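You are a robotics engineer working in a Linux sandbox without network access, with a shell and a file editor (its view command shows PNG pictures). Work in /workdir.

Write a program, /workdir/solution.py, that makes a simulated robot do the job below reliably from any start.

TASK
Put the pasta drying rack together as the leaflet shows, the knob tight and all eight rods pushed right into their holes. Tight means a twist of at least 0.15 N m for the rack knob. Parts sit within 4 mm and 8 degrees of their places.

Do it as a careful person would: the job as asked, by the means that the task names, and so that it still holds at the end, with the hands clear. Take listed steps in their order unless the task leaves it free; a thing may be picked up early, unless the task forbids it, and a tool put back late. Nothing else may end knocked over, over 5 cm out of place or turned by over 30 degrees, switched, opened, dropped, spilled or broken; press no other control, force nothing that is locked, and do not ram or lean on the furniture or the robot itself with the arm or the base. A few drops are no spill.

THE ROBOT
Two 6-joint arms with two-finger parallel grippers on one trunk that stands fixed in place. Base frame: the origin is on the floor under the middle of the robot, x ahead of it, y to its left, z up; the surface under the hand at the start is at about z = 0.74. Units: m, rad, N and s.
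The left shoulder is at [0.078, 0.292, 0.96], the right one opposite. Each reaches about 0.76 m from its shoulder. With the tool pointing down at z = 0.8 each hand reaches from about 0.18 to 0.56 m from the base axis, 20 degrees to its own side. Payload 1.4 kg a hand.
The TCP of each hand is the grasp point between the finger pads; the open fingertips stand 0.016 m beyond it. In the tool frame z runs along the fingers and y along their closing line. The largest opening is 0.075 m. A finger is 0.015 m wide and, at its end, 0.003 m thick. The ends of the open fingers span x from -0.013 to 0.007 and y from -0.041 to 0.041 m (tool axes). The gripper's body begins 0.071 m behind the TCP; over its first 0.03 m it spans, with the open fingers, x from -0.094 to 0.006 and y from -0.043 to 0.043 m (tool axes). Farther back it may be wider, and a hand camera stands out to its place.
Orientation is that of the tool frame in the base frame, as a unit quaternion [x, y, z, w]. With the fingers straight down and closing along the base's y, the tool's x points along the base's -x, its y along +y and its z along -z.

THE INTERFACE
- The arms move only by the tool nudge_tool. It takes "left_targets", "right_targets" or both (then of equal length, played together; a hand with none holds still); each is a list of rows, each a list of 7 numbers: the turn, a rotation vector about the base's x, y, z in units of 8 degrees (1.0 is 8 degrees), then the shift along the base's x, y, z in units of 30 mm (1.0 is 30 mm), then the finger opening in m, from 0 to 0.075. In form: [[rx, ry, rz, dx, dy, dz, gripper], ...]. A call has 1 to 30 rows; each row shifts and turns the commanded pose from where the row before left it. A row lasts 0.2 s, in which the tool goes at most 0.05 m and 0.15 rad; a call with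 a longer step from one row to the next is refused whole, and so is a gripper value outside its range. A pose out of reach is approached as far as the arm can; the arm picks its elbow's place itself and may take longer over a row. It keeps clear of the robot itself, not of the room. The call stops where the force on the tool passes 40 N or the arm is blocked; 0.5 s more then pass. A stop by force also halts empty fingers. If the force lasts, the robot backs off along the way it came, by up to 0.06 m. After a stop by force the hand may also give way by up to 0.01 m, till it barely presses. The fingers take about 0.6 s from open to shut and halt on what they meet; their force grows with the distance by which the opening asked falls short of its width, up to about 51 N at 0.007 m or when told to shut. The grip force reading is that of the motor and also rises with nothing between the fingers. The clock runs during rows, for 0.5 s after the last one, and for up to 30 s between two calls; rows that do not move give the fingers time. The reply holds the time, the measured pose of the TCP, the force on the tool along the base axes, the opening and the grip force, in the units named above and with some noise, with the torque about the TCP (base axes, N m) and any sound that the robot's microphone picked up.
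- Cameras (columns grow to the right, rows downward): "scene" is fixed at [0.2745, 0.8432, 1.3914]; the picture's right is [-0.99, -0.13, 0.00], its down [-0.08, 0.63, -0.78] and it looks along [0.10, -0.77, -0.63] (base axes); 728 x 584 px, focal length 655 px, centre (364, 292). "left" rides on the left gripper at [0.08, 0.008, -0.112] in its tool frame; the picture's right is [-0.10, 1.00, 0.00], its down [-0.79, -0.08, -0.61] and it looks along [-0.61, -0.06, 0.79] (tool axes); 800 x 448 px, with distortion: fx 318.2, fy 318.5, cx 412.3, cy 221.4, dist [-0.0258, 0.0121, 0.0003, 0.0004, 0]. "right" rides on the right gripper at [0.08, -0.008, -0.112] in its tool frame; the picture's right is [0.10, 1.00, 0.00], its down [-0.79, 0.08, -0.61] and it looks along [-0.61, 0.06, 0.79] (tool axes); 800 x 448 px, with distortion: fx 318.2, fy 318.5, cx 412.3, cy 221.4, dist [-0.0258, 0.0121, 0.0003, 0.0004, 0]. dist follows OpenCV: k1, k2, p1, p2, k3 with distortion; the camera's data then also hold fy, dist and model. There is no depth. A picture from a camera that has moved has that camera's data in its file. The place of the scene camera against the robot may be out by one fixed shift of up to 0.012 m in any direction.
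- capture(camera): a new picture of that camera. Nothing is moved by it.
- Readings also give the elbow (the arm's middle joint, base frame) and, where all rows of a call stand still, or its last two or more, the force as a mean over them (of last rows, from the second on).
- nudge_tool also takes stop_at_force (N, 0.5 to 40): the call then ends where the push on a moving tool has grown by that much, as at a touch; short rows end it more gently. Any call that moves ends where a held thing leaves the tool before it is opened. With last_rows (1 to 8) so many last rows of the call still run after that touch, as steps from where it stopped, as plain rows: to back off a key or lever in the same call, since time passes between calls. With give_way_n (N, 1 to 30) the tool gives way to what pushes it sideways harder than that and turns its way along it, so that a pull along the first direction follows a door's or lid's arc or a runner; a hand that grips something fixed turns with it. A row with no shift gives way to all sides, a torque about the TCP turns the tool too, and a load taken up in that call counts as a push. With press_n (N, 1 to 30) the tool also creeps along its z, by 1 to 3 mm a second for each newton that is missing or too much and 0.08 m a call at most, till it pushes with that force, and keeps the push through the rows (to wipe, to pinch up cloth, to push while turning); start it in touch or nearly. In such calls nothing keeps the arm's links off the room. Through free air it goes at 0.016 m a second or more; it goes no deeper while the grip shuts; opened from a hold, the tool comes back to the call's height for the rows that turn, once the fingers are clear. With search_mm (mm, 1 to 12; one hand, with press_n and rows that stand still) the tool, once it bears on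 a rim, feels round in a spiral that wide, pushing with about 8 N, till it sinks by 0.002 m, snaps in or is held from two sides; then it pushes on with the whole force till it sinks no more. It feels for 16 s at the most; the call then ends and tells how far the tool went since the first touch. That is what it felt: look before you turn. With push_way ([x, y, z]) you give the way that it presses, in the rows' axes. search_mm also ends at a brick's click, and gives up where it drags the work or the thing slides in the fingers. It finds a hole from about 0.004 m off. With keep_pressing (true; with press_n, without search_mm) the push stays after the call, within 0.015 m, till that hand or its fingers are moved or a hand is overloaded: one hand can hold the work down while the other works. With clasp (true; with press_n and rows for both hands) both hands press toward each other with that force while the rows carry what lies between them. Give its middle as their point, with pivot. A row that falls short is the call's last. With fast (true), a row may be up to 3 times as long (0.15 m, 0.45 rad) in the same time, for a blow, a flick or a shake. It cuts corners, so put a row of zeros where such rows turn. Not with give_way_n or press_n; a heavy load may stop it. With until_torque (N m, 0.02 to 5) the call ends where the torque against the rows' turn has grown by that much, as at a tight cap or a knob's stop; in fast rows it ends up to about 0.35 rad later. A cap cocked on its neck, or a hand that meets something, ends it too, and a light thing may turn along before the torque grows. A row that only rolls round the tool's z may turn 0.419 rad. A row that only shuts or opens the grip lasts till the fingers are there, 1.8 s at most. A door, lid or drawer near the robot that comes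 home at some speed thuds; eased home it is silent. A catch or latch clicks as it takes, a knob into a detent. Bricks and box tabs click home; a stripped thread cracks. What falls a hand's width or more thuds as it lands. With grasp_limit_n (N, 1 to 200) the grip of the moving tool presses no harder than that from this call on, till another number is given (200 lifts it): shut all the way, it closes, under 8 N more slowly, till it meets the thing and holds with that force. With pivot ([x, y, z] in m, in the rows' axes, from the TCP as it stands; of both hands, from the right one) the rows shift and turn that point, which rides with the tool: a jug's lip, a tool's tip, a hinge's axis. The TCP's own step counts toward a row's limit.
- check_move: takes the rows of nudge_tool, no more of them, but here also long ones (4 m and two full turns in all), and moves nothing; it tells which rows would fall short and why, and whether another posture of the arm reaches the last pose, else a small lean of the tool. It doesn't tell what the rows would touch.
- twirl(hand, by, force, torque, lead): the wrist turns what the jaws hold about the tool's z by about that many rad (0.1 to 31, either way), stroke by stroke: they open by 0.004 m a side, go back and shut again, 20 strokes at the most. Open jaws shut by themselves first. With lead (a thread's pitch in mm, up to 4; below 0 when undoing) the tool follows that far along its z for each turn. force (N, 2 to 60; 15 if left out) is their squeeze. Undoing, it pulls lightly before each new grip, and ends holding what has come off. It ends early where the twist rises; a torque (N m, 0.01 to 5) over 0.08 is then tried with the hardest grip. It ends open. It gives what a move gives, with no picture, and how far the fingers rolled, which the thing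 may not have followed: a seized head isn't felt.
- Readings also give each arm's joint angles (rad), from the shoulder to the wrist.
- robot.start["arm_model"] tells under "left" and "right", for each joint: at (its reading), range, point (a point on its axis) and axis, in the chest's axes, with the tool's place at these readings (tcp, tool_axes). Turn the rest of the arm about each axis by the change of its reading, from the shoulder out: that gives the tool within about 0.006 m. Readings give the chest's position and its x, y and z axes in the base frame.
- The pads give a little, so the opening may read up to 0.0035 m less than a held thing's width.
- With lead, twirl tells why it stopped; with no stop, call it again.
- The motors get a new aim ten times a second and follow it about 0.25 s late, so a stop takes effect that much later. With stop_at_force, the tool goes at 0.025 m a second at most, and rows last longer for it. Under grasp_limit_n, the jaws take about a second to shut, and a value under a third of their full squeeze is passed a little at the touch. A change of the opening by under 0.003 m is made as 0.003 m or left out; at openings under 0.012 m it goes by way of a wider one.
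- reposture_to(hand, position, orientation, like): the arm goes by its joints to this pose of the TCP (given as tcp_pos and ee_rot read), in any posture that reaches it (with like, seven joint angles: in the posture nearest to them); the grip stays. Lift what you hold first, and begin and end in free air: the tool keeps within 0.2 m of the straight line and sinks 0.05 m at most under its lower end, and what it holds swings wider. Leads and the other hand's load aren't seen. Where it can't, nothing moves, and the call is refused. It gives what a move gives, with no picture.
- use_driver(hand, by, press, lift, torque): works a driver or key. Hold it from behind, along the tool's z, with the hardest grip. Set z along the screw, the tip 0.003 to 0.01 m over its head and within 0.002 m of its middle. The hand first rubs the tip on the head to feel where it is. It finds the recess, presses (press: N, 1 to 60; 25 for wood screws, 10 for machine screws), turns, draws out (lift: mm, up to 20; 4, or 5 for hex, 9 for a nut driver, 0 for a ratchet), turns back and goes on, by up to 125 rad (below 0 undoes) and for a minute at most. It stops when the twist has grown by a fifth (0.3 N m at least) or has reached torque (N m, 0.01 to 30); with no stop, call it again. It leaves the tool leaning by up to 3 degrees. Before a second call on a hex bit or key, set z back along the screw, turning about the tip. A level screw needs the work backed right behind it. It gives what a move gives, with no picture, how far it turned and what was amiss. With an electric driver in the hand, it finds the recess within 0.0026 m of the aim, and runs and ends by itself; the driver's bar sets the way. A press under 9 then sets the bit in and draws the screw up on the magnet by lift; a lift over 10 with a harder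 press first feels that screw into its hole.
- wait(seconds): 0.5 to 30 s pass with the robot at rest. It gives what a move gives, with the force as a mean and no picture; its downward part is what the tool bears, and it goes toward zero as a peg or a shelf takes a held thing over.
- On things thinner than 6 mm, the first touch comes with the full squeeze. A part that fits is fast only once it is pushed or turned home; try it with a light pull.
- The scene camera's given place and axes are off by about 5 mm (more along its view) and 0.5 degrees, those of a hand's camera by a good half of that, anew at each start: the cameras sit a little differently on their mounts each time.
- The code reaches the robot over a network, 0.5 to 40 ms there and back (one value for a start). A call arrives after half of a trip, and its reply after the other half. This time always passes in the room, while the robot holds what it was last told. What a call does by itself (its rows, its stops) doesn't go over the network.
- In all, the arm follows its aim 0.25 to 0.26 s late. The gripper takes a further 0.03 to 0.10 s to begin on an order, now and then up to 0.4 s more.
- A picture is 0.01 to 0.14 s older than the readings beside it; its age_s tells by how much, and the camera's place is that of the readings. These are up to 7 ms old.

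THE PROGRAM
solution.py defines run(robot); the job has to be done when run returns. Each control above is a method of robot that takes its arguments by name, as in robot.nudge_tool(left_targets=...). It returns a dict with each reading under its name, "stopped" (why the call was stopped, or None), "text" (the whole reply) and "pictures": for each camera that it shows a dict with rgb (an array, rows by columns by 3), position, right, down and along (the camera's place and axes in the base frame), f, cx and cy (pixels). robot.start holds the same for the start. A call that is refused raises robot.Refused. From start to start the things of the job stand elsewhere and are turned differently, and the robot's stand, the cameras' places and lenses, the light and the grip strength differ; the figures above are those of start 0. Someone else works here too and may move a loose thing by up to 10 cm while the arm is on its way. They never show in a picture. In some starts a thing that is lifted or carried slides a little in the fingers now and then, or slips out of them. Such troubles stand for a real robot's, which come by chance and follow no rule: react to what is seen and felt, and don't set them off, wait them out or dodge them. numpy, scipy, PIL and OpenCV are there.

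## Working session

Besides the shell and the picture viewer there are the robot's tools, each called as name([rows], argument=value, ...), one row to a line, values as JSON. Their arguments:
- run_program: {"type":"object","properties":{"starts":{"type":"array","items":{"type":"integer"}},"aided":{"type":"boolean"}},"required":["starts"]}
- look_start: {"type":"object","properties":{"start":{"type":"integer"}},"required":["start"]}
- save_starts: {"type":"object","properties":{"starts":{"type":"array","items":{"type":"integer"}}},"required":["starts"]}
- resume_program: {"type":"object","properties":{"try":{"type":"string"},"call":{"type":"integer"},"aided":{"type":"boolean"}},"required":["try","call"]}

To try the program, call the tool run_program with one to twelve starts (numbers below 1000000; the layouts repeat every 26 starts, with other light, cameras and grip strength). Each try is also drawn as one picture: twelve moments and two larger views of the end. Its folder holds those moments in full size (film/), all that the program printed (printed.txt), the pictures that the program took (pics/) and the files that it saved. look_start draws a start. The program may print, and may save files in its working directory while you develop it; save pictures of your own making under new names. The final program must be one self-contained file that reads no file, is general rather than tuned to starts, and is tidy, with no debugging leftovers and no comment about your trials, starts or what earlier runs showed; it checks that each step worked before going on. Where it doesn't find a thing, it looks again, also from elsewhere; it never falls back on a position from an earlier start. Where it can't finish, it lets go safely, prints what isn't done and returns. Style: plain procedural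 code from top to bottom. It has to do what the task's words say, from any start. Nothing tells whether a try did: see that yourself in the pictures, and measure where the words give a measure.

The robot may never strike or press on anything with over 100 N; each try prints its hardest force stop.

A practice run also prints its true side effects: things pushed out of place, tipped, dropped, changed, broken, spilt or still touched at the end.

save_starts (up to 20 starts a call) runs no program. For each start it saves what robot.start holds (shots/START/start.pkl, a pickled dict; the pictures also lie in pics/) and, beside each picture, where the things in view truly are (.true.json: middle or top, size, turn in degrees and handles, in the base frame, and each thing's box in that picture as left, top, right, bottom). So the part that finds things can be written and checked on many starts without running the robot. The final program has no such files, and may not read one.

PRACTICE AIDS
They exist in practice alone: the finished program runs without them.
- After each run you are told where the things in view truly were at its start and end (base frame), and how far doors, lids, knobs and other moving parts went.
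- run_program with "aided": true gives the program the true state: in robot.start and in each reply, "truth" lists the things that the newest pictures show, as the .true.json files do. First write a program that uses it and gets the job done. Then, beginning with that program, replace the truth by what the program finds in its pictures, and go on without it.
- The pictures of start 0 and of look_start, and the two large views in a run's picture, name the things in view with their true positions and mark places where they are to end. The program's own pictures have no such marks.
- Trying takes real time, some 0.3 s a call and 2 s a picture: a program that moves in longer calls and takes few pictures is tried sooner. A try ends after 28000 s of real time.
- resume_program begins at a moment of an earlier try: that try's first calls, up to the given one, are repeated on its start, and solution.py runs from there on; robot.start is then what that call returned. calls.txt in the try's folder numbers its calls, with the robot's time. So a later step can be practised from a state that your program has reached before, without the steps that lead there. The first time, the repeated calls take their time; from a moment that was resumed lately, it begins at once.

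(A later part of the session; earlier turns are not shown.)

```bash
cd /workdir; cat src/task.py
```

```text
# ---------------------------------------------------------------- the foot, the post and what goes on it

RIMS = {UPPER: [0.0105], POST: [0.0245, 0.009], RED: [0.079, 0.055], SPACER: [0.0552, 0.031], GREEN: [0.0215], KNOB: [0.0092]}
OVER_RIM = 0.0065
UNDERSIDE = {UPPER: 0.014, POST: POST_END, RED: 0.012, SPACER: 0.017, GREEN: 0.012, KNOB: 0.016}
KNOB_STARTED = 0.0085


def blockers():
    """The loose parts that lie where the foot has to go."""
    lower_bar = part_boxes(LOWER, WORLD["site"])
    return [name for name in loose() if name != LOWER and clearance(name, where(name), lower_bar if name == UPPER else foot_boxes()) < 0.012]


def choose_site():
    """Picks the rack's place: within easy reach of both arms, with room to turn, and with few parts to clear away."""
    options, lower_bar = [], where(LOWER)[:3, 3]
    for x, y, yaw in product(np.arange(0.36, 0.56, 0.01), np.arange(-0.12, 0.121, 0.01), (np.pi / 4, -np.pi / 4)):
        WORLD["site"] = pose([x, y, TABLE + 0.014], rz(yaw))
        room = min(box_distance(WORLD["site"][:3, 3], fixture_boxes(), 0.2) - 0.02, x - WORLD["table"][0] + 0.005) - FOOT_RADIUS
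        cost = ((x - 0.41) / 0.05) ** 2 + (y / 0.045) ** 2 + 250 * max(-room, 0) + np.linalg.norm(lower_bar - WORLD["site"][:3, 3])
        options.append((cost + 0.7 * len(blockers()), WORLD["site"]))
    WORLD["site"] = min(options, key=lambda option: option[0])[1]


def out_of_reach_later():
    """The parts that can be got at now, but not once the rack stands."""
    names = [name for name in STACK[1:] if name in loose() and not can_take(name, job_of(name)["boxes"])]
    return [name for name in names if can_take(name, obstacles([name])) or name != POST and np.isfinite(plan_drawing(name)[0])]


def shake_rack(shift, tilt):
    """Adds doubt about the rack after a touch: its foot may have slid, and its post may lean in its loose seat."""
    loosen(LOWER, [shift, shift, 0, 0, 0, 8 * shift])
    if POST in WORLD["rack"]:
        loosen(POST, [0.0002, 0.0002, 0, tilt, tilt, 0.004], pose(apply(where(POST), [0, 0, -0.12])))


def relocate_rack(pic, poses):
    """Tries other poses for the foot, with all that stands on it, and takes the one with which the picture agrees best, if it agrees well."""
    parts, saved, fits = WORLD["rack"] + list(WORLD["holes"].values()), snapshot(), []
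    for T in poses:
        THINGS[LOWER]["T"] = T
        scores = list(fit_picture(pic, parts)[0].values()) or [0.0]
        fits.append((np.sum(scores) - 0.5 * len(scores), np.mean(scores), where(LOWER)))
        restore(saved)
    _, score, T = max(fits, key=lambda fit: fit[0])
    if score > 0.72:
        THINGS[LOWER]["T"] = WORLD["site"] = T
        measure(pic, parts)
    return score > 0.72


def off_seat(name):
    """How a part lies against its seat: sideways, in height and in angle."""
    step = step_between(nearest_turn(name, seat(name)), where(name))
    return np.hypot(step[0], step[1]), step[2], np.linalg.norm(step[3:])


def seated(name):
    aside, height, angle = off_seat(name)
    return aside < 0.003 and abs(height) < (KNOB_STARTED if name == KNOB else 0.0025) and angle < (0.25 if name == KNOB else 0.11)


def join_rack(name):
    """From now on a part counts as being in its seat, with the little play that it has there."""
    if name != LOWER:
        under, T = SEAT[name][0], nearest_turn(name, seat(name))
        lift = np.clip(off_seat(name)[1], 0, KNOB_STARTED) if name == KNOB else 0
        put(name, inv(where(under)) @ shifted(T, lift * UP), [0.0002, 0.0002, 0.001 if name == KNOB else 0.0002, 0.002, 0.002, 0.025], under)
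    WORLD["rack"].append(name)


def lay_lower_bar():
    set_down(LOWER, WORLD["site"])
    if np.linalg.norm((where(LOWER) - WORLD["site"])[:2, 3]) > 0.015:
        raise Setback("the %s has not come to lie at its site" % LOWER)
    join_rack(LOWER)


def underside(name):
    """The middle of a held part's lower face, in the tool frame."""
    return apply(THINGS[name]["T"], -UNDERSIDE[name] * np.sign(where(name)[2, 2]) * UP)


def over_seat(name, height):
    """The tool's pose at which a held part is at a height over its seat."""
    return tool_for(name, shifted(nearest_turn(name, seat(name)), height * UP))


def fine_aim(name, height):
    return over_seat(name, height), underside(name), allowing(0.0005, 0.0022, 0.014)


def gets_past(name, rim):
    """Lowers a held part past a rim, and tells whether it got there.

    On the foot, a part that has caught is pressed down lightly with a push that leans to each corner in turn, so that its bevel slides in."""
    hand, on_foot = carrier(name), name in (UPPER, POST)
    step = fine_step(hand, *fine_aim(name, rim - (0.002 if on_foot else 0.005)))[1]
    follow({hand: timed(hand, true_joints(hand) + [0 * step, step], 0.12)}, False)
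    for corner in ((0, 0, 0), (1, 1, 0), (-1, -1, 0), (1, -1, 0), (-1, 1, 0), (0, 0, 0)) if on_foot else ():
        if off_seat(name)[1] > rim - 0.0005:
            way = seat(name)[:3, :3] @ corner
            force = 0.8 * way - 2.5 * UP
            push = np.append(force, np.cross(tool_pose(hand)[:3, :3] @ underside(name), force))
            follow({hand: reached(hand, [shifted(over_seat(name, rim), 0.001 * way)] * 3)}, False, {hand: push})
    return off_seat(name)[1] < rim


def fit_on(name):
    """Lowers a held part onto the rack, guided by both hands' cameras, and lets it go in its seat.

    Its rims are the heights over the seat below which it is past an edge that it can catch on."""
    hand, under, guides = carrier(name), SEAT[name][0], WORLD["rack"][2:] or list(WORLD["rack"])

    def take_view(anew):
        point = seat(name)[:3, 3] + (RIMS[name][0] + OVER_RIM - UNDERSIDE[name]) * UP
        watch(OTHER[hand], [name, GREEN if name == KNOB else under], point, reached(hand, [over_seat(name, 0.0)]), anew)

    def look_twice():
        if max(*look(OTHER[hand], [name, *guides])[1:], *check_hold(name, guides)) < AGREES:
            raise Setback("the %s is not where it was" % under)

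    def line_up(height, views):
        go_straight(hand, over_seat(name, height), 0.2, not ARMS[hand]["push"].any())
        for view in range(views):
            if view:
                take_view(True)
            for _ in range(3):
                look_twice()
                if fine_step(hand, *fine_aim(name, height))[0] < 1.4:
                    break
                settle({hand: fine_aim(name, height)}, 3)

    stand_back(OTHER[hand])
    shake_rack(0.002, 0.003)
    carry(name, job_of(name), guides)
    take_view(False)
    look_twice()
    for rim in RIMS[name]:
        if rim == RIMS[name][0]:
            line_up(rim + OVER_RIM, 1 + (name == POST))
        elif off_seat(name)[1] > rim + OVER_RIM + 0.002:
            go_straight(hand, over_seat(name, rim + OVER_RIM), 0.12, False)
        for attempt in range(6):
            if attempt:
                shake_rack(0.002, 0.004)
                line_up(rim + OVER_RIM, 1 + (name == POST or attempt % 2 == 0))
            if off_seat(name)[1] < rim or gets_past(name, rim):
                break
        else:
            raise Setback("the %s does not go on" % name)
    for height in np.linspace(off_seat(name)[1], 0.001, 1 + int(np.ceil(off_seat(name)[1] / 0.014)))[1:] if name != KNOB else ():
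        go_straight(hand, over_seat(name, height), 0.12, False)
        if off_seat(name)[1] > height + 0.004:
            break
    let_go(name)
    shake_rack(0.002, 0.004)
    T = nearest_turn(name, seat(name))
    put(name, inv(where(under)) @ shifted(T, 0.007 * (name == KNOB) * UP), [0.001, 0.001, 0.004, 0.02, 0.02, 0.03], under)
    seen = max(look(camera, [name, *guides])[0] for camera in (OTHER[hand], hand))
    if seen < AGREES or not seated(name):
        forget(name)
        raise Setback("the %s does not sit in its place" % name)
    join_rack(name)


# ---------------------------------------------------------------- the knob

KNOB_OPENING, TWIST, MOST_TWIST = 0.046, 0.5, 0.75


def knob_arc(hand):
    """The cost, the lean and the headings of the widest clockwise stroke that a hand can make on the knob."""
    centre, options = where(KNOB)[:3, 3], []
    for half, lean in product((52, 44, 36, 28), (48, 56, 40)):
        headings = bearing(hand, centre) + np.radians(np.linspace(half, -half, 15))
        cost = hold_costs(hand, KNOB_OPENING, knob_poses(np.radians(lean), headings), 0 * UP, obstacles([KNOB])).max()
        cost += (52 - half) / 6 + abs(lean - 48) / 16 + WORLD["chance"].uniform(0, 0.7 * WORLD["failures"])
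        options.append((cost, np.radians(lean), headings))
    return min(options, key=lambda option: option[0])


def knob_poses(lean, headings):
    return pose(where(KNOB)[:3, 3] + 0.002 * UP, tool_axes(headings, lean))


def turning_hand():
    """The hand that can turn the knob best, with the lean and the headings of its stroke."""
    arcs = {hand: knob_arc(hand) for hand in SIDE}
    hand = min(SIDE, key=lambda hand: arcs[hand][0])
    if np.isinf(arcs[hand][0]):
        raise Setback("no hand can turn the %s" % KNOB)
    return hand, *arcs[hand][1:]


def hold_foot(hand, coming):
    """Takes the foot by the end of a bar, clear of the other arm's coming joint angles."""
    options = []
    for name, S, lean in product((LOWER, UPPER), symmetries(LOWER), (28, 35, 45, 52)):
        G = S @ pose([-0.08, 0, 0.004], tool_axes(0, np.radians(lean)))
        cost = hold_costs(hand, 0.06, (where(name) @ G)[None], 0 * UP, obstacles([name]))[0]
        if np.isfinite(cost):
            apart = arm_gaps(hand, *arm_balls(hand, reached(hand, [where(name) @ G]), 0.06), coming)[0]
            options.append((cost + 100 * max(0.06 - apart, 0) + abs(lean - 45) / 20, name, G))
    if not options:
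        raise Setback("the %s hand cannot hold the foot" % hand)
    take_hold(hand, *min(options, key=lambda option: option[0])[1:])


def check_knob(hand):
    """How high the knob stands over its seat."""
    shake_rack(0.003, 0.004)
    loosen(KNOB, [0.0002, 0.0002, 0.002, 0.003, 0.003, 0])
    if look(hand, [KNOB, GREEN, POST, SPACER])[0] < ABSENT:
        raise Setback("the %s is not on the post" % KNOB)
    return off_seat(KNOB)[1]


def tighten():
    """Screws the knob down stroke by stroke, while the other hand holds the foot, until two strokes in a row meet the twist."""
    hand, lean, headings = turning_hand()
    stand_back(hand)
    hold_foot(OTHER[hand], reached(hand, knob_poses(lean, headings)))
    shake_rack(0.002, 0.003)
    reach_for(hand, KNOB, inv(where(KNOB)) @ knob_poses(lean, headings[0]), KNOB_OPENING)
    stops = 0
    for stroke in range(40):
        grip(hand, 0.0)
        if abs(ARMS[hand]["width"] - WIDTH[KNOB] + 0.001) > 0.004:
            raise Setback("the fingers have missed the %s" % KNOB)
        stopped = follow({hand: rows_through(hand, knob_poses(lean, headings[1:]), 0.5 if stops else 0.9)}, False, until_torque=TWIST)["stopped"]
        stops = stops + 1 if stopped else 0
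        ARMS[hand]["opening"] = KNOB_OPENING
        T = tool_pose(hand)
        back = headings[wrap(headings - np.arctan2(T[1, 2], T[0, 2])) > -0.02][::-1]
        follow({hand: rows_through(hand, knob_poses(lean, back if len(back) else headings[:1]), 1.0)}, fingers_first=True)
        height = check_knob(hand) if stopped or stroke % 5 == 4 else None
        if stopped and ("torque" not in stopped or height > 0.002):
            raise Setback("the hand was stopped before the %s was down" % KNOB)
        if stops == 2:
            break
    else:
        raise Setback("the %s has not come tight" % KNOB)
    WORLD["tight"] = True
    grip(OTHER[hand], 0.06)
    back_off(SIDE)
    shake_rack(0.003, 0.003)
    look(OTHER[hand], [LOWER, UPPER, POST])


def turn_rack(angle):
    """Turns the whole rack clockwise by its knob, which only makes that tighter."""
    hand, lean, headings = turning_hand()
    stand_back(OTHER[hand])
    sweep = min(angle + 0.03, headings[0] - headings[-1])
    headings = headings.mean() + np.linspace(sweep / 2, -sweep / 2, 15)
    take_hold(hand, KNOB, inv(where(KNOB)) @ knob_poses(lean, headings[0]))
    start, centre, before = where(LOWER), where(KNOB)[:3, 3], tool_pose(hand)
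    follow({hand: rows_through(hand, knob_poses(lean, headings[1:]), 0.5)}, False, until_torque=MOST_TWIST)
    turned = yaw_of(tool_pose(hand)[:3, :3] @ before[:3, :3].T) + 0.03
    THINGS[LOWER]["T"] = swung(start, centre, turned)
    shake_rack(0.005, 0.003)
    grip(hand, approach_opening(KNOB))
    back_off([hand])
    pic = picture(hand)
    if min(compare(pic, [GREEN, RED, KNOB, SPACER])[:2]) < AGREES:
        if not relocate_rack(pic, [swung(start, centre, part) for part in np.linspace(turned, 0, 2 + int(abs(turned) / 0.17))]):
            raise Setback("the rack has not turned as it should")


# ---------------------------------------------------------------- the rods

def opposite(hole):
    return hole[0], (hole[1] + 2) % 4


def turn_needed(hole):
    """The clockwise angle that would bring a hole, or the one opposite, to face left."""
    out = -hole_pose(hole, 0)[:3, 2]
    return (np.arctan2(out[1], out[0]) - np.pi / 2 + 0.22) % np.pi - 0.22


def open_holes():
    """The holes still to be filled or pushed home, of the red hub first."""
    holes = [[(hub, side) for side in range(4) if (hub, side) not in WORLD["home"]] for hub in (RED, GREEN)]
    return holes[0] or holes[1]


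def mouth_of(hole):
    """The middle of a hole's opening, with z pointing in."""
    return hole_pose(hole, 0) @ pose([0, 0, ROD_HALF])


def tip_in(rod, hole):
    """Where a rod's tip lies in a hole: across it, both ways, and in depth."""
    T, mouth = where(rod), mouth_of(hole)
    return apply(inv(mouth), T[:3, 3] + ROD_HALF * np.sign(T[:3, 2] @ mouth[:3, 2]) * T[:3, 2])


def choose_rod(hand):
    """The rod that a hand holds already or can best take to its hole; one that lies in the way of the foot goes first."""
    options = []
    for rod in sorted(set(RODS) - set(WORLD["holes"].values()) - set(WORLD["chosen"].values())):
        if carrier(rod):
            cost = -100 if carrier(rod) == hand else 100
        else:
            cost = min(plan_transfer(rod, rod_job(rod, hand))[0], 20) - 10 * SIDE[hand] * np.clip(where(rod)[1, 3] - where(RED)[1, 3], -0.1, 0.1)
            cost -= 30 * (clearance(rod, where(rod), foot_boxes(12)) < 0.005 and can_take(rod, obstacles([rod])))
        options.append((cost, rod))
    return min(options)[1]


def retake_rod(hand, hole):
    """Takes hold of a rod that sits in its hole."""
    rod = WORLD["holes"][hole]
    relabel(rod, where(rod) @ pose(R=rx(np.pi * (where(rod)[:3, 2] @ hole_pose(hole, 0)[:3, 2] < 0))))
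    job = rod_job(rod, hand)
    costs, poses = grasp_costs(hand, rod, where(rod) @ symmetries(rod)[:36], job["way"] / 2, job["boxes"])
    best = np.argmin(costs + grasps(rod)[1])
    relabel(rod, poses[best])
    take_hold(hand, rod, grasps(rod)[0][best])
    take_over(hand, rod)
    del WORLD["holes"][hole]
    WORLD["home"] = WORLD["home"] - {hole}
< truncated lines 329-383 >
..."T"], ROD_HALF * UP),
                               allowing(0.0005, 0.0015, 0.02, hole_pose(pair[hand], 0)[:3, 2])) for hand in outside})
            for depth in (0.004, 0.01):
                follow({hand: straight_rows(hand, aim(hand, depth), 0.1) for hand in outside}, False)
        for force in (2, 4, 6, 8, 9, 2):
            push(force)
        if depth_of("left") + depth_of("right") > 2 * HOLE_DEPTH - 0.006:
            break
        shake_rack(0.005, 0.015)
        look_at_tips(SIDE)
        outside = [hand for hand in SIDE if depth_of(hand) < 0.008]
        follow({hand: [true_joints(hand)] * 2 for hand in SIDE}, False)
    else:
        raise Setback("a rod does not go into the %s" % pair["left"][0])
    for hand, rod in rods.items():
        if slipped_out(rod):
            raise Setback("a rod has slipped out of the fingers")
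    for hand, rod in rods.items():
        ARMS[hand]["opening"] = approach_opening(rod)
        sit_in(rod, pair[hand], HOLE_DEPTH, 0.0007)
    WORLD["chosen"], WORLD["home"] = {}, WORLD["home"] | set(pair.values())
    play({hand: [ARMS[hand]["aim"]] for hand in SIDE})
    back_off(SIDE)
    shake_rack(0.004, 0.006)
    check_rods([rod for hand, rod in rods.items() if unseen(hand, [rod])])


def sit_in(rod, hole, depth, doubt):
    """From now on a rod counts as sitting in a hole, where it may droop a little."""
    middle = mouth_of(hole) @ pose([0, 0, depth / 2])
    T = displaced(middle, np.append(np.zeros(3), 0.05 * np.cross(middle[:3, 2], UP))) @ pose([0, 0, depth / 2 - ROD_HALF])
    put(rod, inv(where(hole[0])) @ T, np.zeros(6), hole[0])
    loosen(rod, [0.0003, 0.0003, doubt, 0.02, 0.02, 0], middle)
    WORLD["holes"][hole] = rod


def unseen(camera, rods):
    """Measures rods in their holes, and returns those that the camera does not show there."""
    return [rod for rod, score in zip(rods, look(camera, [*rods, RED, GREEN, POST])) if score < AGREES]


def standing_out():
    """The holes whose rods have been pushed home but do not look it."""
    return {hole for hole in WORLD["home"] if tip_in(WORLD["holes"][hole], hole)[2] < HOLE_DEPTH - 0.0025}


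def check_rods(lost):
    """Looks from more places at the rods that have not been seen in their holes or that stand out, and notes which still do."""
    for view, camera in enumerate(["scene", *SIDE, *SIDE]):
        rods = sorted({*lost, *(WORLD["holes"][hole] for hole in standing_out())})
        if not rods:
            break
        if camera in SIDE:
            stand_back(OTHER[camera])
            watch(camera, rods, where(rods[view % len(rods)])[:3, 3], anew=view > 2)
        for hole, rod in WORLD["holes"].items():
            if rod in lost:
                sit_in(rod, hole, HOLE_DEPTH - 0.001, 0.001 * (2 + view))
        lost = [rod for rod in unseen(camera, rods) if rod in lost]
    for rod in lost:
        forget(rod)
    WORLD["home"] = WORLD["home"] - standing_out()
    if lost:
        raise Setback("a rod is not in its hole")


def work_on_rods():
    """Does one step towards filling the next two holes: turns the rack, fetches a rod, or pushes the pair home."""
    hole = min(open_holes(), key=turn_needed)
    held = [name for hand in SIDE for name in carried(hand)]
    if turn_needed(hole) > (0.45 if held else 0.2):
        WORLD["chosen"] = {}
        return move_aside(held[0]) if held else turn_rack(turn_needed(hole))
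    hole = hole if hole_pose(hole, 0)[1, 2] < 0 else opposite(hole)
    WORLD["pair"] = {"left": hole, "right": opposite(hole)}
    for hand in SIDE:
        if WORLD["pair"][hand] in WORLD["holes"]:
            WORLD["chosen"].pop(hand, None)
        elif WORLD["chosen"].get(hand) not in loose() + held:
            WORLD["chosen"][hand] = choose_rod(hand)
    for name in held:
        if name not in WORLD["chosen"].values() or not ready(name):
            return move_aside(name)
    waiting = [rod for rod in WORLD["chosen"].values() if rod not in held]
    return fetch(waiting[0]) if waiting else push_pair()


# ---------------------------------------------------------------- the last look, and setting the rods straight

FINGERTIPS = np.vstack([np.linspace((x, 0.002 * side, 0.016), (farther, 0.0075 * side, -0.02), 72)
                        for x, farther in ((-0.005, -0.032), (0.005, 0.007)) for side in (-1, 1)])
ROD_RADIUS, NEAR_END, CROOKED = 0.005, np.array([0, 0, 0.016 - ROD_HALF]), 0.0008


def look_down(hand):
    """Takes a hand to where it sees the rods from above and from its own side of the rack."""
    point = where(SPACER)[:3, 3]
    poses = np.array([viewing_pose(hand, point, -SIDE[hand] * np.radians(heading), lean, distance, 22)
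                      for heading, lean, distance in product((90, 75, 60, 45), (34, 42, 50), (0.24, 0.28))])
    Q, room = joints_for(hand, poses)
    usable = (room > 0.08) & (gaps(hand, Q, OPEN, obstacles(), NO_BALLS, [true_joints(OTHER[hand])]) > 0.025)
    ARMS[hand]["opening"] = OPEN
    travel(hand, poses[usable][0]) if usable.any() else watch(hand, RODS, point)


def off_line(hole, point):
    """The level way by which a point of a rod, in its own frame, lies beside the line of its hole."""
    T = hole_pose(hole, HOLE_DEPTH)
    return T[:3, 1] * apply(inv(T) @ where(WORLD["holes"][hole]), point)[1]


def touching_poses(point, way, turns):
    """The tool's poses in which the shut fingertips reach down behind a level rod and just touch it, and how steeply they bear down on it."""
    points = FINGERTIPS @ turns.swapaxes(1, 2)
    heights = points[..., 2] - points[..., 2].min(1, keepdims=True) - 0.009
    bulges = np.sqrt(np.abs(ROD_RADIUS ** 2 - heights ** 2))
    first = np.arange(len(turns)), np.where(np.abs(heights) < ROD_RADIUS, points @ way + bulges, -1).argmax(1)
    return pose(point + np.outer(heights[first], UP) - np.outer(bulges[first], way) - points[first], turns), heights[first] / ROD_RADIUS


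def plan_nudge(hole):
    """How a rod can be swung into line by a push near its outer end: the cost, the hand, the tool's last pose in the hub's frame, and the way back."""
    rod, off, plans = WORLD["holes"][hole], off_line(hole, NEAR_END), []
    point, back = apply(where(rod), NEAR_END) - off, off + 0.007 * unit(off)
    boxes = [(T, half + 0.008) for T, half in obstacles([rod])]
    heading, lean = np.radians(list(product(range(-75, 76, 15), range(0, 61, 6)))).T
    for hand in SIDE:
        tools, slopes = touching_poses(point, -unit(off), tool_axes(bearing(hand, point) + heading, lean))
        costs = hold_costs(hand, 0.0, shifted(tools, back), -back, boxes) + np.where(slopes < 0.65, 8 * slopes ** 2, np.inf)
        costs += WORLD["chance"].uniform(0, 0.7 * WORLD["failures"], len(costs))
        plans.append((costs.min(), hand, inv(where(hole[0])) @ tools[costs.argmin()], back))
    return min(plans, key=lambda plan: plan[0])


def nudge_rod(hole, hand, G, back):
    """Swings a rod, which has play in its hole, into line with the shut fingertips."""
    rod = WORLD["holes"][hole]
    stand_back(OTHER[hand])
    grip(hand, 0.0)
    travel(hand, backed(shifted(where(hole[0]) @ G, back), 0.055))
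    if max(look(hand, [rod, RED, GREEN, POST])) < AGREES:
        raise Setback("the rack is not where it was")
    T = where(hole[0]) @ G
    go_straight(hand, backed(shifted(T, back), 0.02))
    go_straight(hand, shifted(T, back), 0.25)
    go_straight(hand, shifted(T, 0.001 * unit(back)), 0.1)
    settle({hand: (T, 0.008 * UP, allowing(0.003, 0.0008, 0.05, unit(back)))})
    sit_in(rod, hole, HOLE_DEPTH, 0.001)
    go_straight(hand, shifted(T, back), 0.2)
    back_off([hand])


def inspect():
    """Looks the finished rack over from both sides, and sets straight the rods that point to one side."""
    doubtful = set(RODS)
    for hole, rod in WORLD["holes"].items():
        sit_in(rod, hole, HOLE_DEPTH, 0.002)
        loosen(rod, [0, 0, 0, 0.028, 0, 0], mouth_of(hole))
    for hand in SIDE:
        stand_back(OTHER[hand])
        look_down(hand)
        doubtful &= set(unseen(hand, RODS))
    check_rods(sorted(doubtful))
    if not open_holes():
        WORLD["rounds"] += 1
        limit = CROOKED + 0.00015 * WORLD["rounds"]
        plans = {hole: plan_nudge(hole) for hole in sorted(WORLD["holes"]) if np.linalg.norm(off_line(hole, np.zeros(3))) > limit}
        WORLD["inspected"] = not plans
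        for hole in sorted(plans, key=lambda hole: plans[hole][1], reverse=True):
            if np.isfinite(plans[hole][0]):
                nudge_rod(hole, *plans[hole][1:])


# ---------------------------------------------------------------- the whole job

MOST_IDLE_STEPS, MOST_ROUNDS = 30, 6


def search_on_rack(pic):
    """Looks whether the part that is due, or a rod, has come to rest on the rack itself."""
    due = [name for name in STACK if name not in WORLD["rack"]]
    if due and due[0] in missing() and due[0] != LOWER:
        name = due[0]
        tries = [try_place(pic, name, shifted(seat(name), height * UP), [0.002, 0.002, 0.004, 0.05, 0.05, 0.1])
                 for height in np.arange(0, RIMS[name][0] + OVER_RIM, 0.007)]
        score, T = max(tries, key=lambda found: found[0])
        if score > 0.72:
            put(name, T, [0.002, 0.002, 0.003, 0.03, 0.03, 0.05])
            measure(pic, [name] + WORLD["rack"])
    for hole in product((RED, GREEN), range(4)) if WORLD["pair"] else ():
        rods = [name for name in missing() if name in RODS]
        if rods and hole not in WORLD["holes"]:
            tries = [try_place(pic, rods[0], hole_pose(hole, depth), [0.003, 0.004, 0.004, 0.06, 0.06, 0.06]) for depth in (0.01, 0.018)]
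            if max(score for score, _ in tries) > 0.75:
                sit_in(rods[0], hole, 0.012, 0.004)
                measure(pic, [rods[0], hole[0]])


def search_rack(pic):
    """Looks for the rack near the place where a picture does not show it."""
    T = where(LOWER)
    places = [place for place in likely_places(pic, LOWER, lying(LOWER)[0], 4) if np.linalg.norm(place[:2] - T[:2, 3]) < 0.13]
    turns = np.arange(4 if WORLD["holes"] else 2 if UPPER in WORLD["rack"] else 1) * np.pi / 2
    shake_rack(0.006, 0.003)
    relocate_rack(pic, [T] + [pose([x, y, T[2, 3]], rz(yaw + extra)) for x, y, yaw in places for extra in turns])


def take_stock(pic):
    """Measures everything in a picture, and looks for the parts that are missing or that it does not show where they were."""
    scores = measure(pic, [name for name in known() if not carrier(name)])
    if np.mean([scores[name] for name in WORLD["rack"] if name in scores] or [1]) < 0.45:
        search_rack(pic)
    nudged = [name for name in loose() if scores.get(name, 1) < AGREES]
    for name in nudged:
        loosen(name, [0.004, 0.004, 0, 0, 0, 0.04])
    again = measure(pic, nudged, 0.75)
    doubtful = {name: THINGS.pop(name) for name in nudged if scores[name] < 0.45 and again.get(name, 1) < 0.75}
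    if WORLD["rack"]:
        search_on_rack(pic)
    search_missing(pic, True)
    THINGS.update({name: thing for name, thing in doubtful.items() if name not in THINGS and not overlaps(name, thing["T"])})


def find_missing():
    """Looks for lost parts from ever other places."""
    for index, hand in product(range(len(OVERVIEWS)), SIDE):
        T = overview_pose(hand, index)
        if missing() and gaps(hand, reached(hand, T), OPEN, obstacles(carried(hand)), load_balls(hand)) > 0.02:
            stand_back(OTHER[hand])
            travel(hand, T)
            take_stock(picture(hand))
            if missing():
                take_stock(picture("scene"))
    if missing():
        raise Setback("not found: %s" % ", ".join(missing()))


def get_clear():
    """After a setback, frees each hand from what it touches; a part that it still holds stays in it."""
    for hand in SIDE:
        for name in carried(hand):
            if slipped_out(name):
                forget(name)
        near = gaps(hand, true_joints(hand), ARMS[hand]["width"], obstacles(carried(hand)), load_balls(hand)) < 0.012
        if near and carried(hand):
            go_straight(hand, shifted(tool_pose(hand), way_out(carried(hand)[0])), 0.2, False)
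        elif near:
            grip(hand, min(OPEN, ARMS[hand]["width"] + 0.02))
            back_off([hand])
    if WORLD["rack"]:
        shake_rack(0.008, 0.004)
    for hand in SIDE:
        take_stock(picture(hand))


def next_step():
    """Does the next thing that the job needs."""
    take_stock(picture("scene"))
    find_missing()
    due = [name for name in STACK if name not in WORLD["rack"]]
    held = [name for hand in SIDE for name in carried(hand)]
    if due:
        name = due[0]
        first = (blockers() or out_of_reach_later()) if name in (LOWER, UPPER) and not held else []
        if held and held[0] != name:
            move_aside(held[0])
        elif name != LOWER and not held and seated(name):
            join_rack(name)
        elif first:
            move_aside(first[0]) if can_take(first[0], obstacles(first[:1])) else make_way(first[0])
        elif ready(name):
            lay_lower_bar() if name == LOWER else fit_on(name)
        else:
            fetch(name)
    elif not WORLD["tight"]:
        tighten()
    elif open_holes():
        work_on_rods()
    else:
        inspect()


def give_up():
    """Puts down what the hands hold and says what is not done."""
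    for hand in SIDE:
        try:
            get_clear()
            for name in carried(hand):
                move_aside(name)
        except (Setback, WORLD["robot"].Refused) as trouble:
            print("While putting things down:", trouble)
    left = ["the %s is not in place" % name for name in STACK if name not in WORLD["rack"]]
    left += ["the knob is not tight"] * (not WORLD["tight"]) + ["%d rods are not home" % (8 - len(WORLD["home"]))] * (len(WORLD["home"]) < 8)
    print("Not done:", "; ".join(left) or "the rods have not all been seen to sit straight")


def run(robot):
    begin(robot)
    work(robot)


def work(robot):
    most_done, idle, shaken = 0, 0, False
    while not WORLD["inspected"] and idle < MOST_IDLE_STEPS and WORLD["rounds"] < MOST_ROUNDS:
        try:
            if WORLD["site"] is None:
                survey()
                choose_site()
            if shaken:
                get_clear()
            next_step()
            shaken = False
        except (Setback, robot.Refused) as trouble:
            print("Setback:", trouble)
            shaken, WORLD["failures"] = True, WORLD["failures"] + 1
        done, idle = len(WORLD["rack"]) + len(WORLD["home"]) + WORLD["tight"], idle + 1
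        if done > most_done:
            most_done, idle, WORLD["failures"] = done, 0, 0
    if WORLD["inspected"]:
        print("The rack is together, its knob tight and its eight rods home.")
    else:
        give_up()
    for hand in SIDE:
        try:
            stand_back(hand)
        except (Setback, robot.Refused) as trouble:
            print("While standing back:", trouble)
```

```bash
cd /workdir; sed -n 325,386p src/task.py; ls runs/058_start284 runs/058_start283
```

```text
    take_hold(hand, rod, grasps(rod)[0][best])
    take_over(hand, rod)
    del WORLD["holes"][hole]
    WORLD["home"] = WORLD["home"] - {hole}
    return rod


def sight_tip(rod, hole):
    """Measures a held rod's tip and the hole ahead of it, which show between the fingers; returns how well the rack agrees with the picture."""
    pic, hub = picture(carrier(rod)), hole[0]
    agreed = max(check_hold(rod, [hub, POST, LOWER, UPPER], pic))
    mouth, T = mouth_of(hole), where(rod)
    if agreed > AGREES and tip_in(rod, hole)[2] < 0.001:
        face = project(pic, apply(inv(camera_state(pic)[0]) @ mouth, ring(0.009, 0, count=24)))[None]
        colour, light = pic["maps"]["loose " + SHAPES[hub]["colour"]], np.log(pic["smooth"] + 4).mean(2)
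        light -= np.average(lookup(light, face), weights=lookup(colour, face) + 1e-6)
        dark = ramp(light, -0.25, -0.85)
        paint = colour * (1 - dark)
        wood = cv2.dilate(pic["maps"]["loose wood"] * ramp(light, -0.2, 0.3), np.ones((3, 3))) * (1 - dark - paint)
        loosen(hub, [0.0004, 0.0004, 0.0002, 0, 0, 0.015])
        measure_arc(pic, hub, apply(mouth, 0.001 * UP), mouth[:3, 2], dark, paint)
        measure_arc(pic, rod, apply(T, (ROD_HALF - 0.001) * UP), T[:3, 2], wood, dark + paint)
    return agreed


def push_pair():
    """Pushes two rods into opposite holes at once, so that each holds the rack against the other. Later tries aim a little to one side."""
    pair, aside = WORLD["pair"], dict.fromkeys(SIDE, np.zeros(2))

    def aim(hand, depth):
        T = hole_pose(pair[hand], depth) @ pose([*aside[hand] * (depth < 0.005), 0])
        return tool_for(rods[hand], nearest_turn(rods[hand], T))

    def depth_of(hand):
        return tip_in(rods[hand], pair[hand])[2]

    def look_at_tips(hands):
        if max(sight_tip(rods[hand], pair[hand]) for hand in hands) < AGREES:
            raise Setback("the rack is not where it was")

    def push(force):
        paths = {hand: reached(hand, [aim(hand, depth_of(hand) + 0.001)] * 3) for hand in SIDE}
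        follow(paths, False, {hand: np.append(force * hole_pose(pair[hand], 0)[:3, 2], np.zeros(3)) for hand in SIDE})

    rods = {hand: carried(hand)[0] for hand in SIDE if carried(hand)}
    outside = list(rods)
    shake_rack(0.002, 0.003)
    for hand in outside:
        carry(rods[hand], rod_job(rods[hand], hand), [pair[hand][0], POST])
        sight_tip(rods[hand], pair[hand])
    rods.update({hand: retake_rod(hand, pair[hand]) for hand in SIDE if hand not in outside})
    for attempt in range(6):
        if outside:
            aside.update({hand: WORLD["chance"].uniform(-1, 1, 2) * 0.0015 * (attempt + WORLD["failures"] > 1) for hand in outside})
            follow({hand: straight_rows(hand, aim(hand, -0.007), 0.2) for hand in outside}, not attempt)
            shake_rack(0.001 * attempt, 0.002 + 0.003 * attempt)
            for _ in range(2):
                look_at_tips(outside)
                settle({hand: (aim(hand, -0.005), apply(THINGS[rods[hand]]["T"], ROD_HALF * UP),
                               allowing(0.0005, 0.0015, 0.02, hole_pose(pair[hand], 0)[:3, 2])) for hand in outside})
            for depth in (0.004, 0.01):
                follow({hand: straight_rows(hand, aim(hand, depth), 0.1) for hand in outside}, False)
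runs/058_start283:
calls.txt
ck
film
film.png
log.txt
ov
pics
printed.txt
solution.py
truth.jsonl

runs/058_start284:
calls.txt
ck
film
film.png
log.txt
ov
pics
printed.txt
solution.py
truth.jsonl
```

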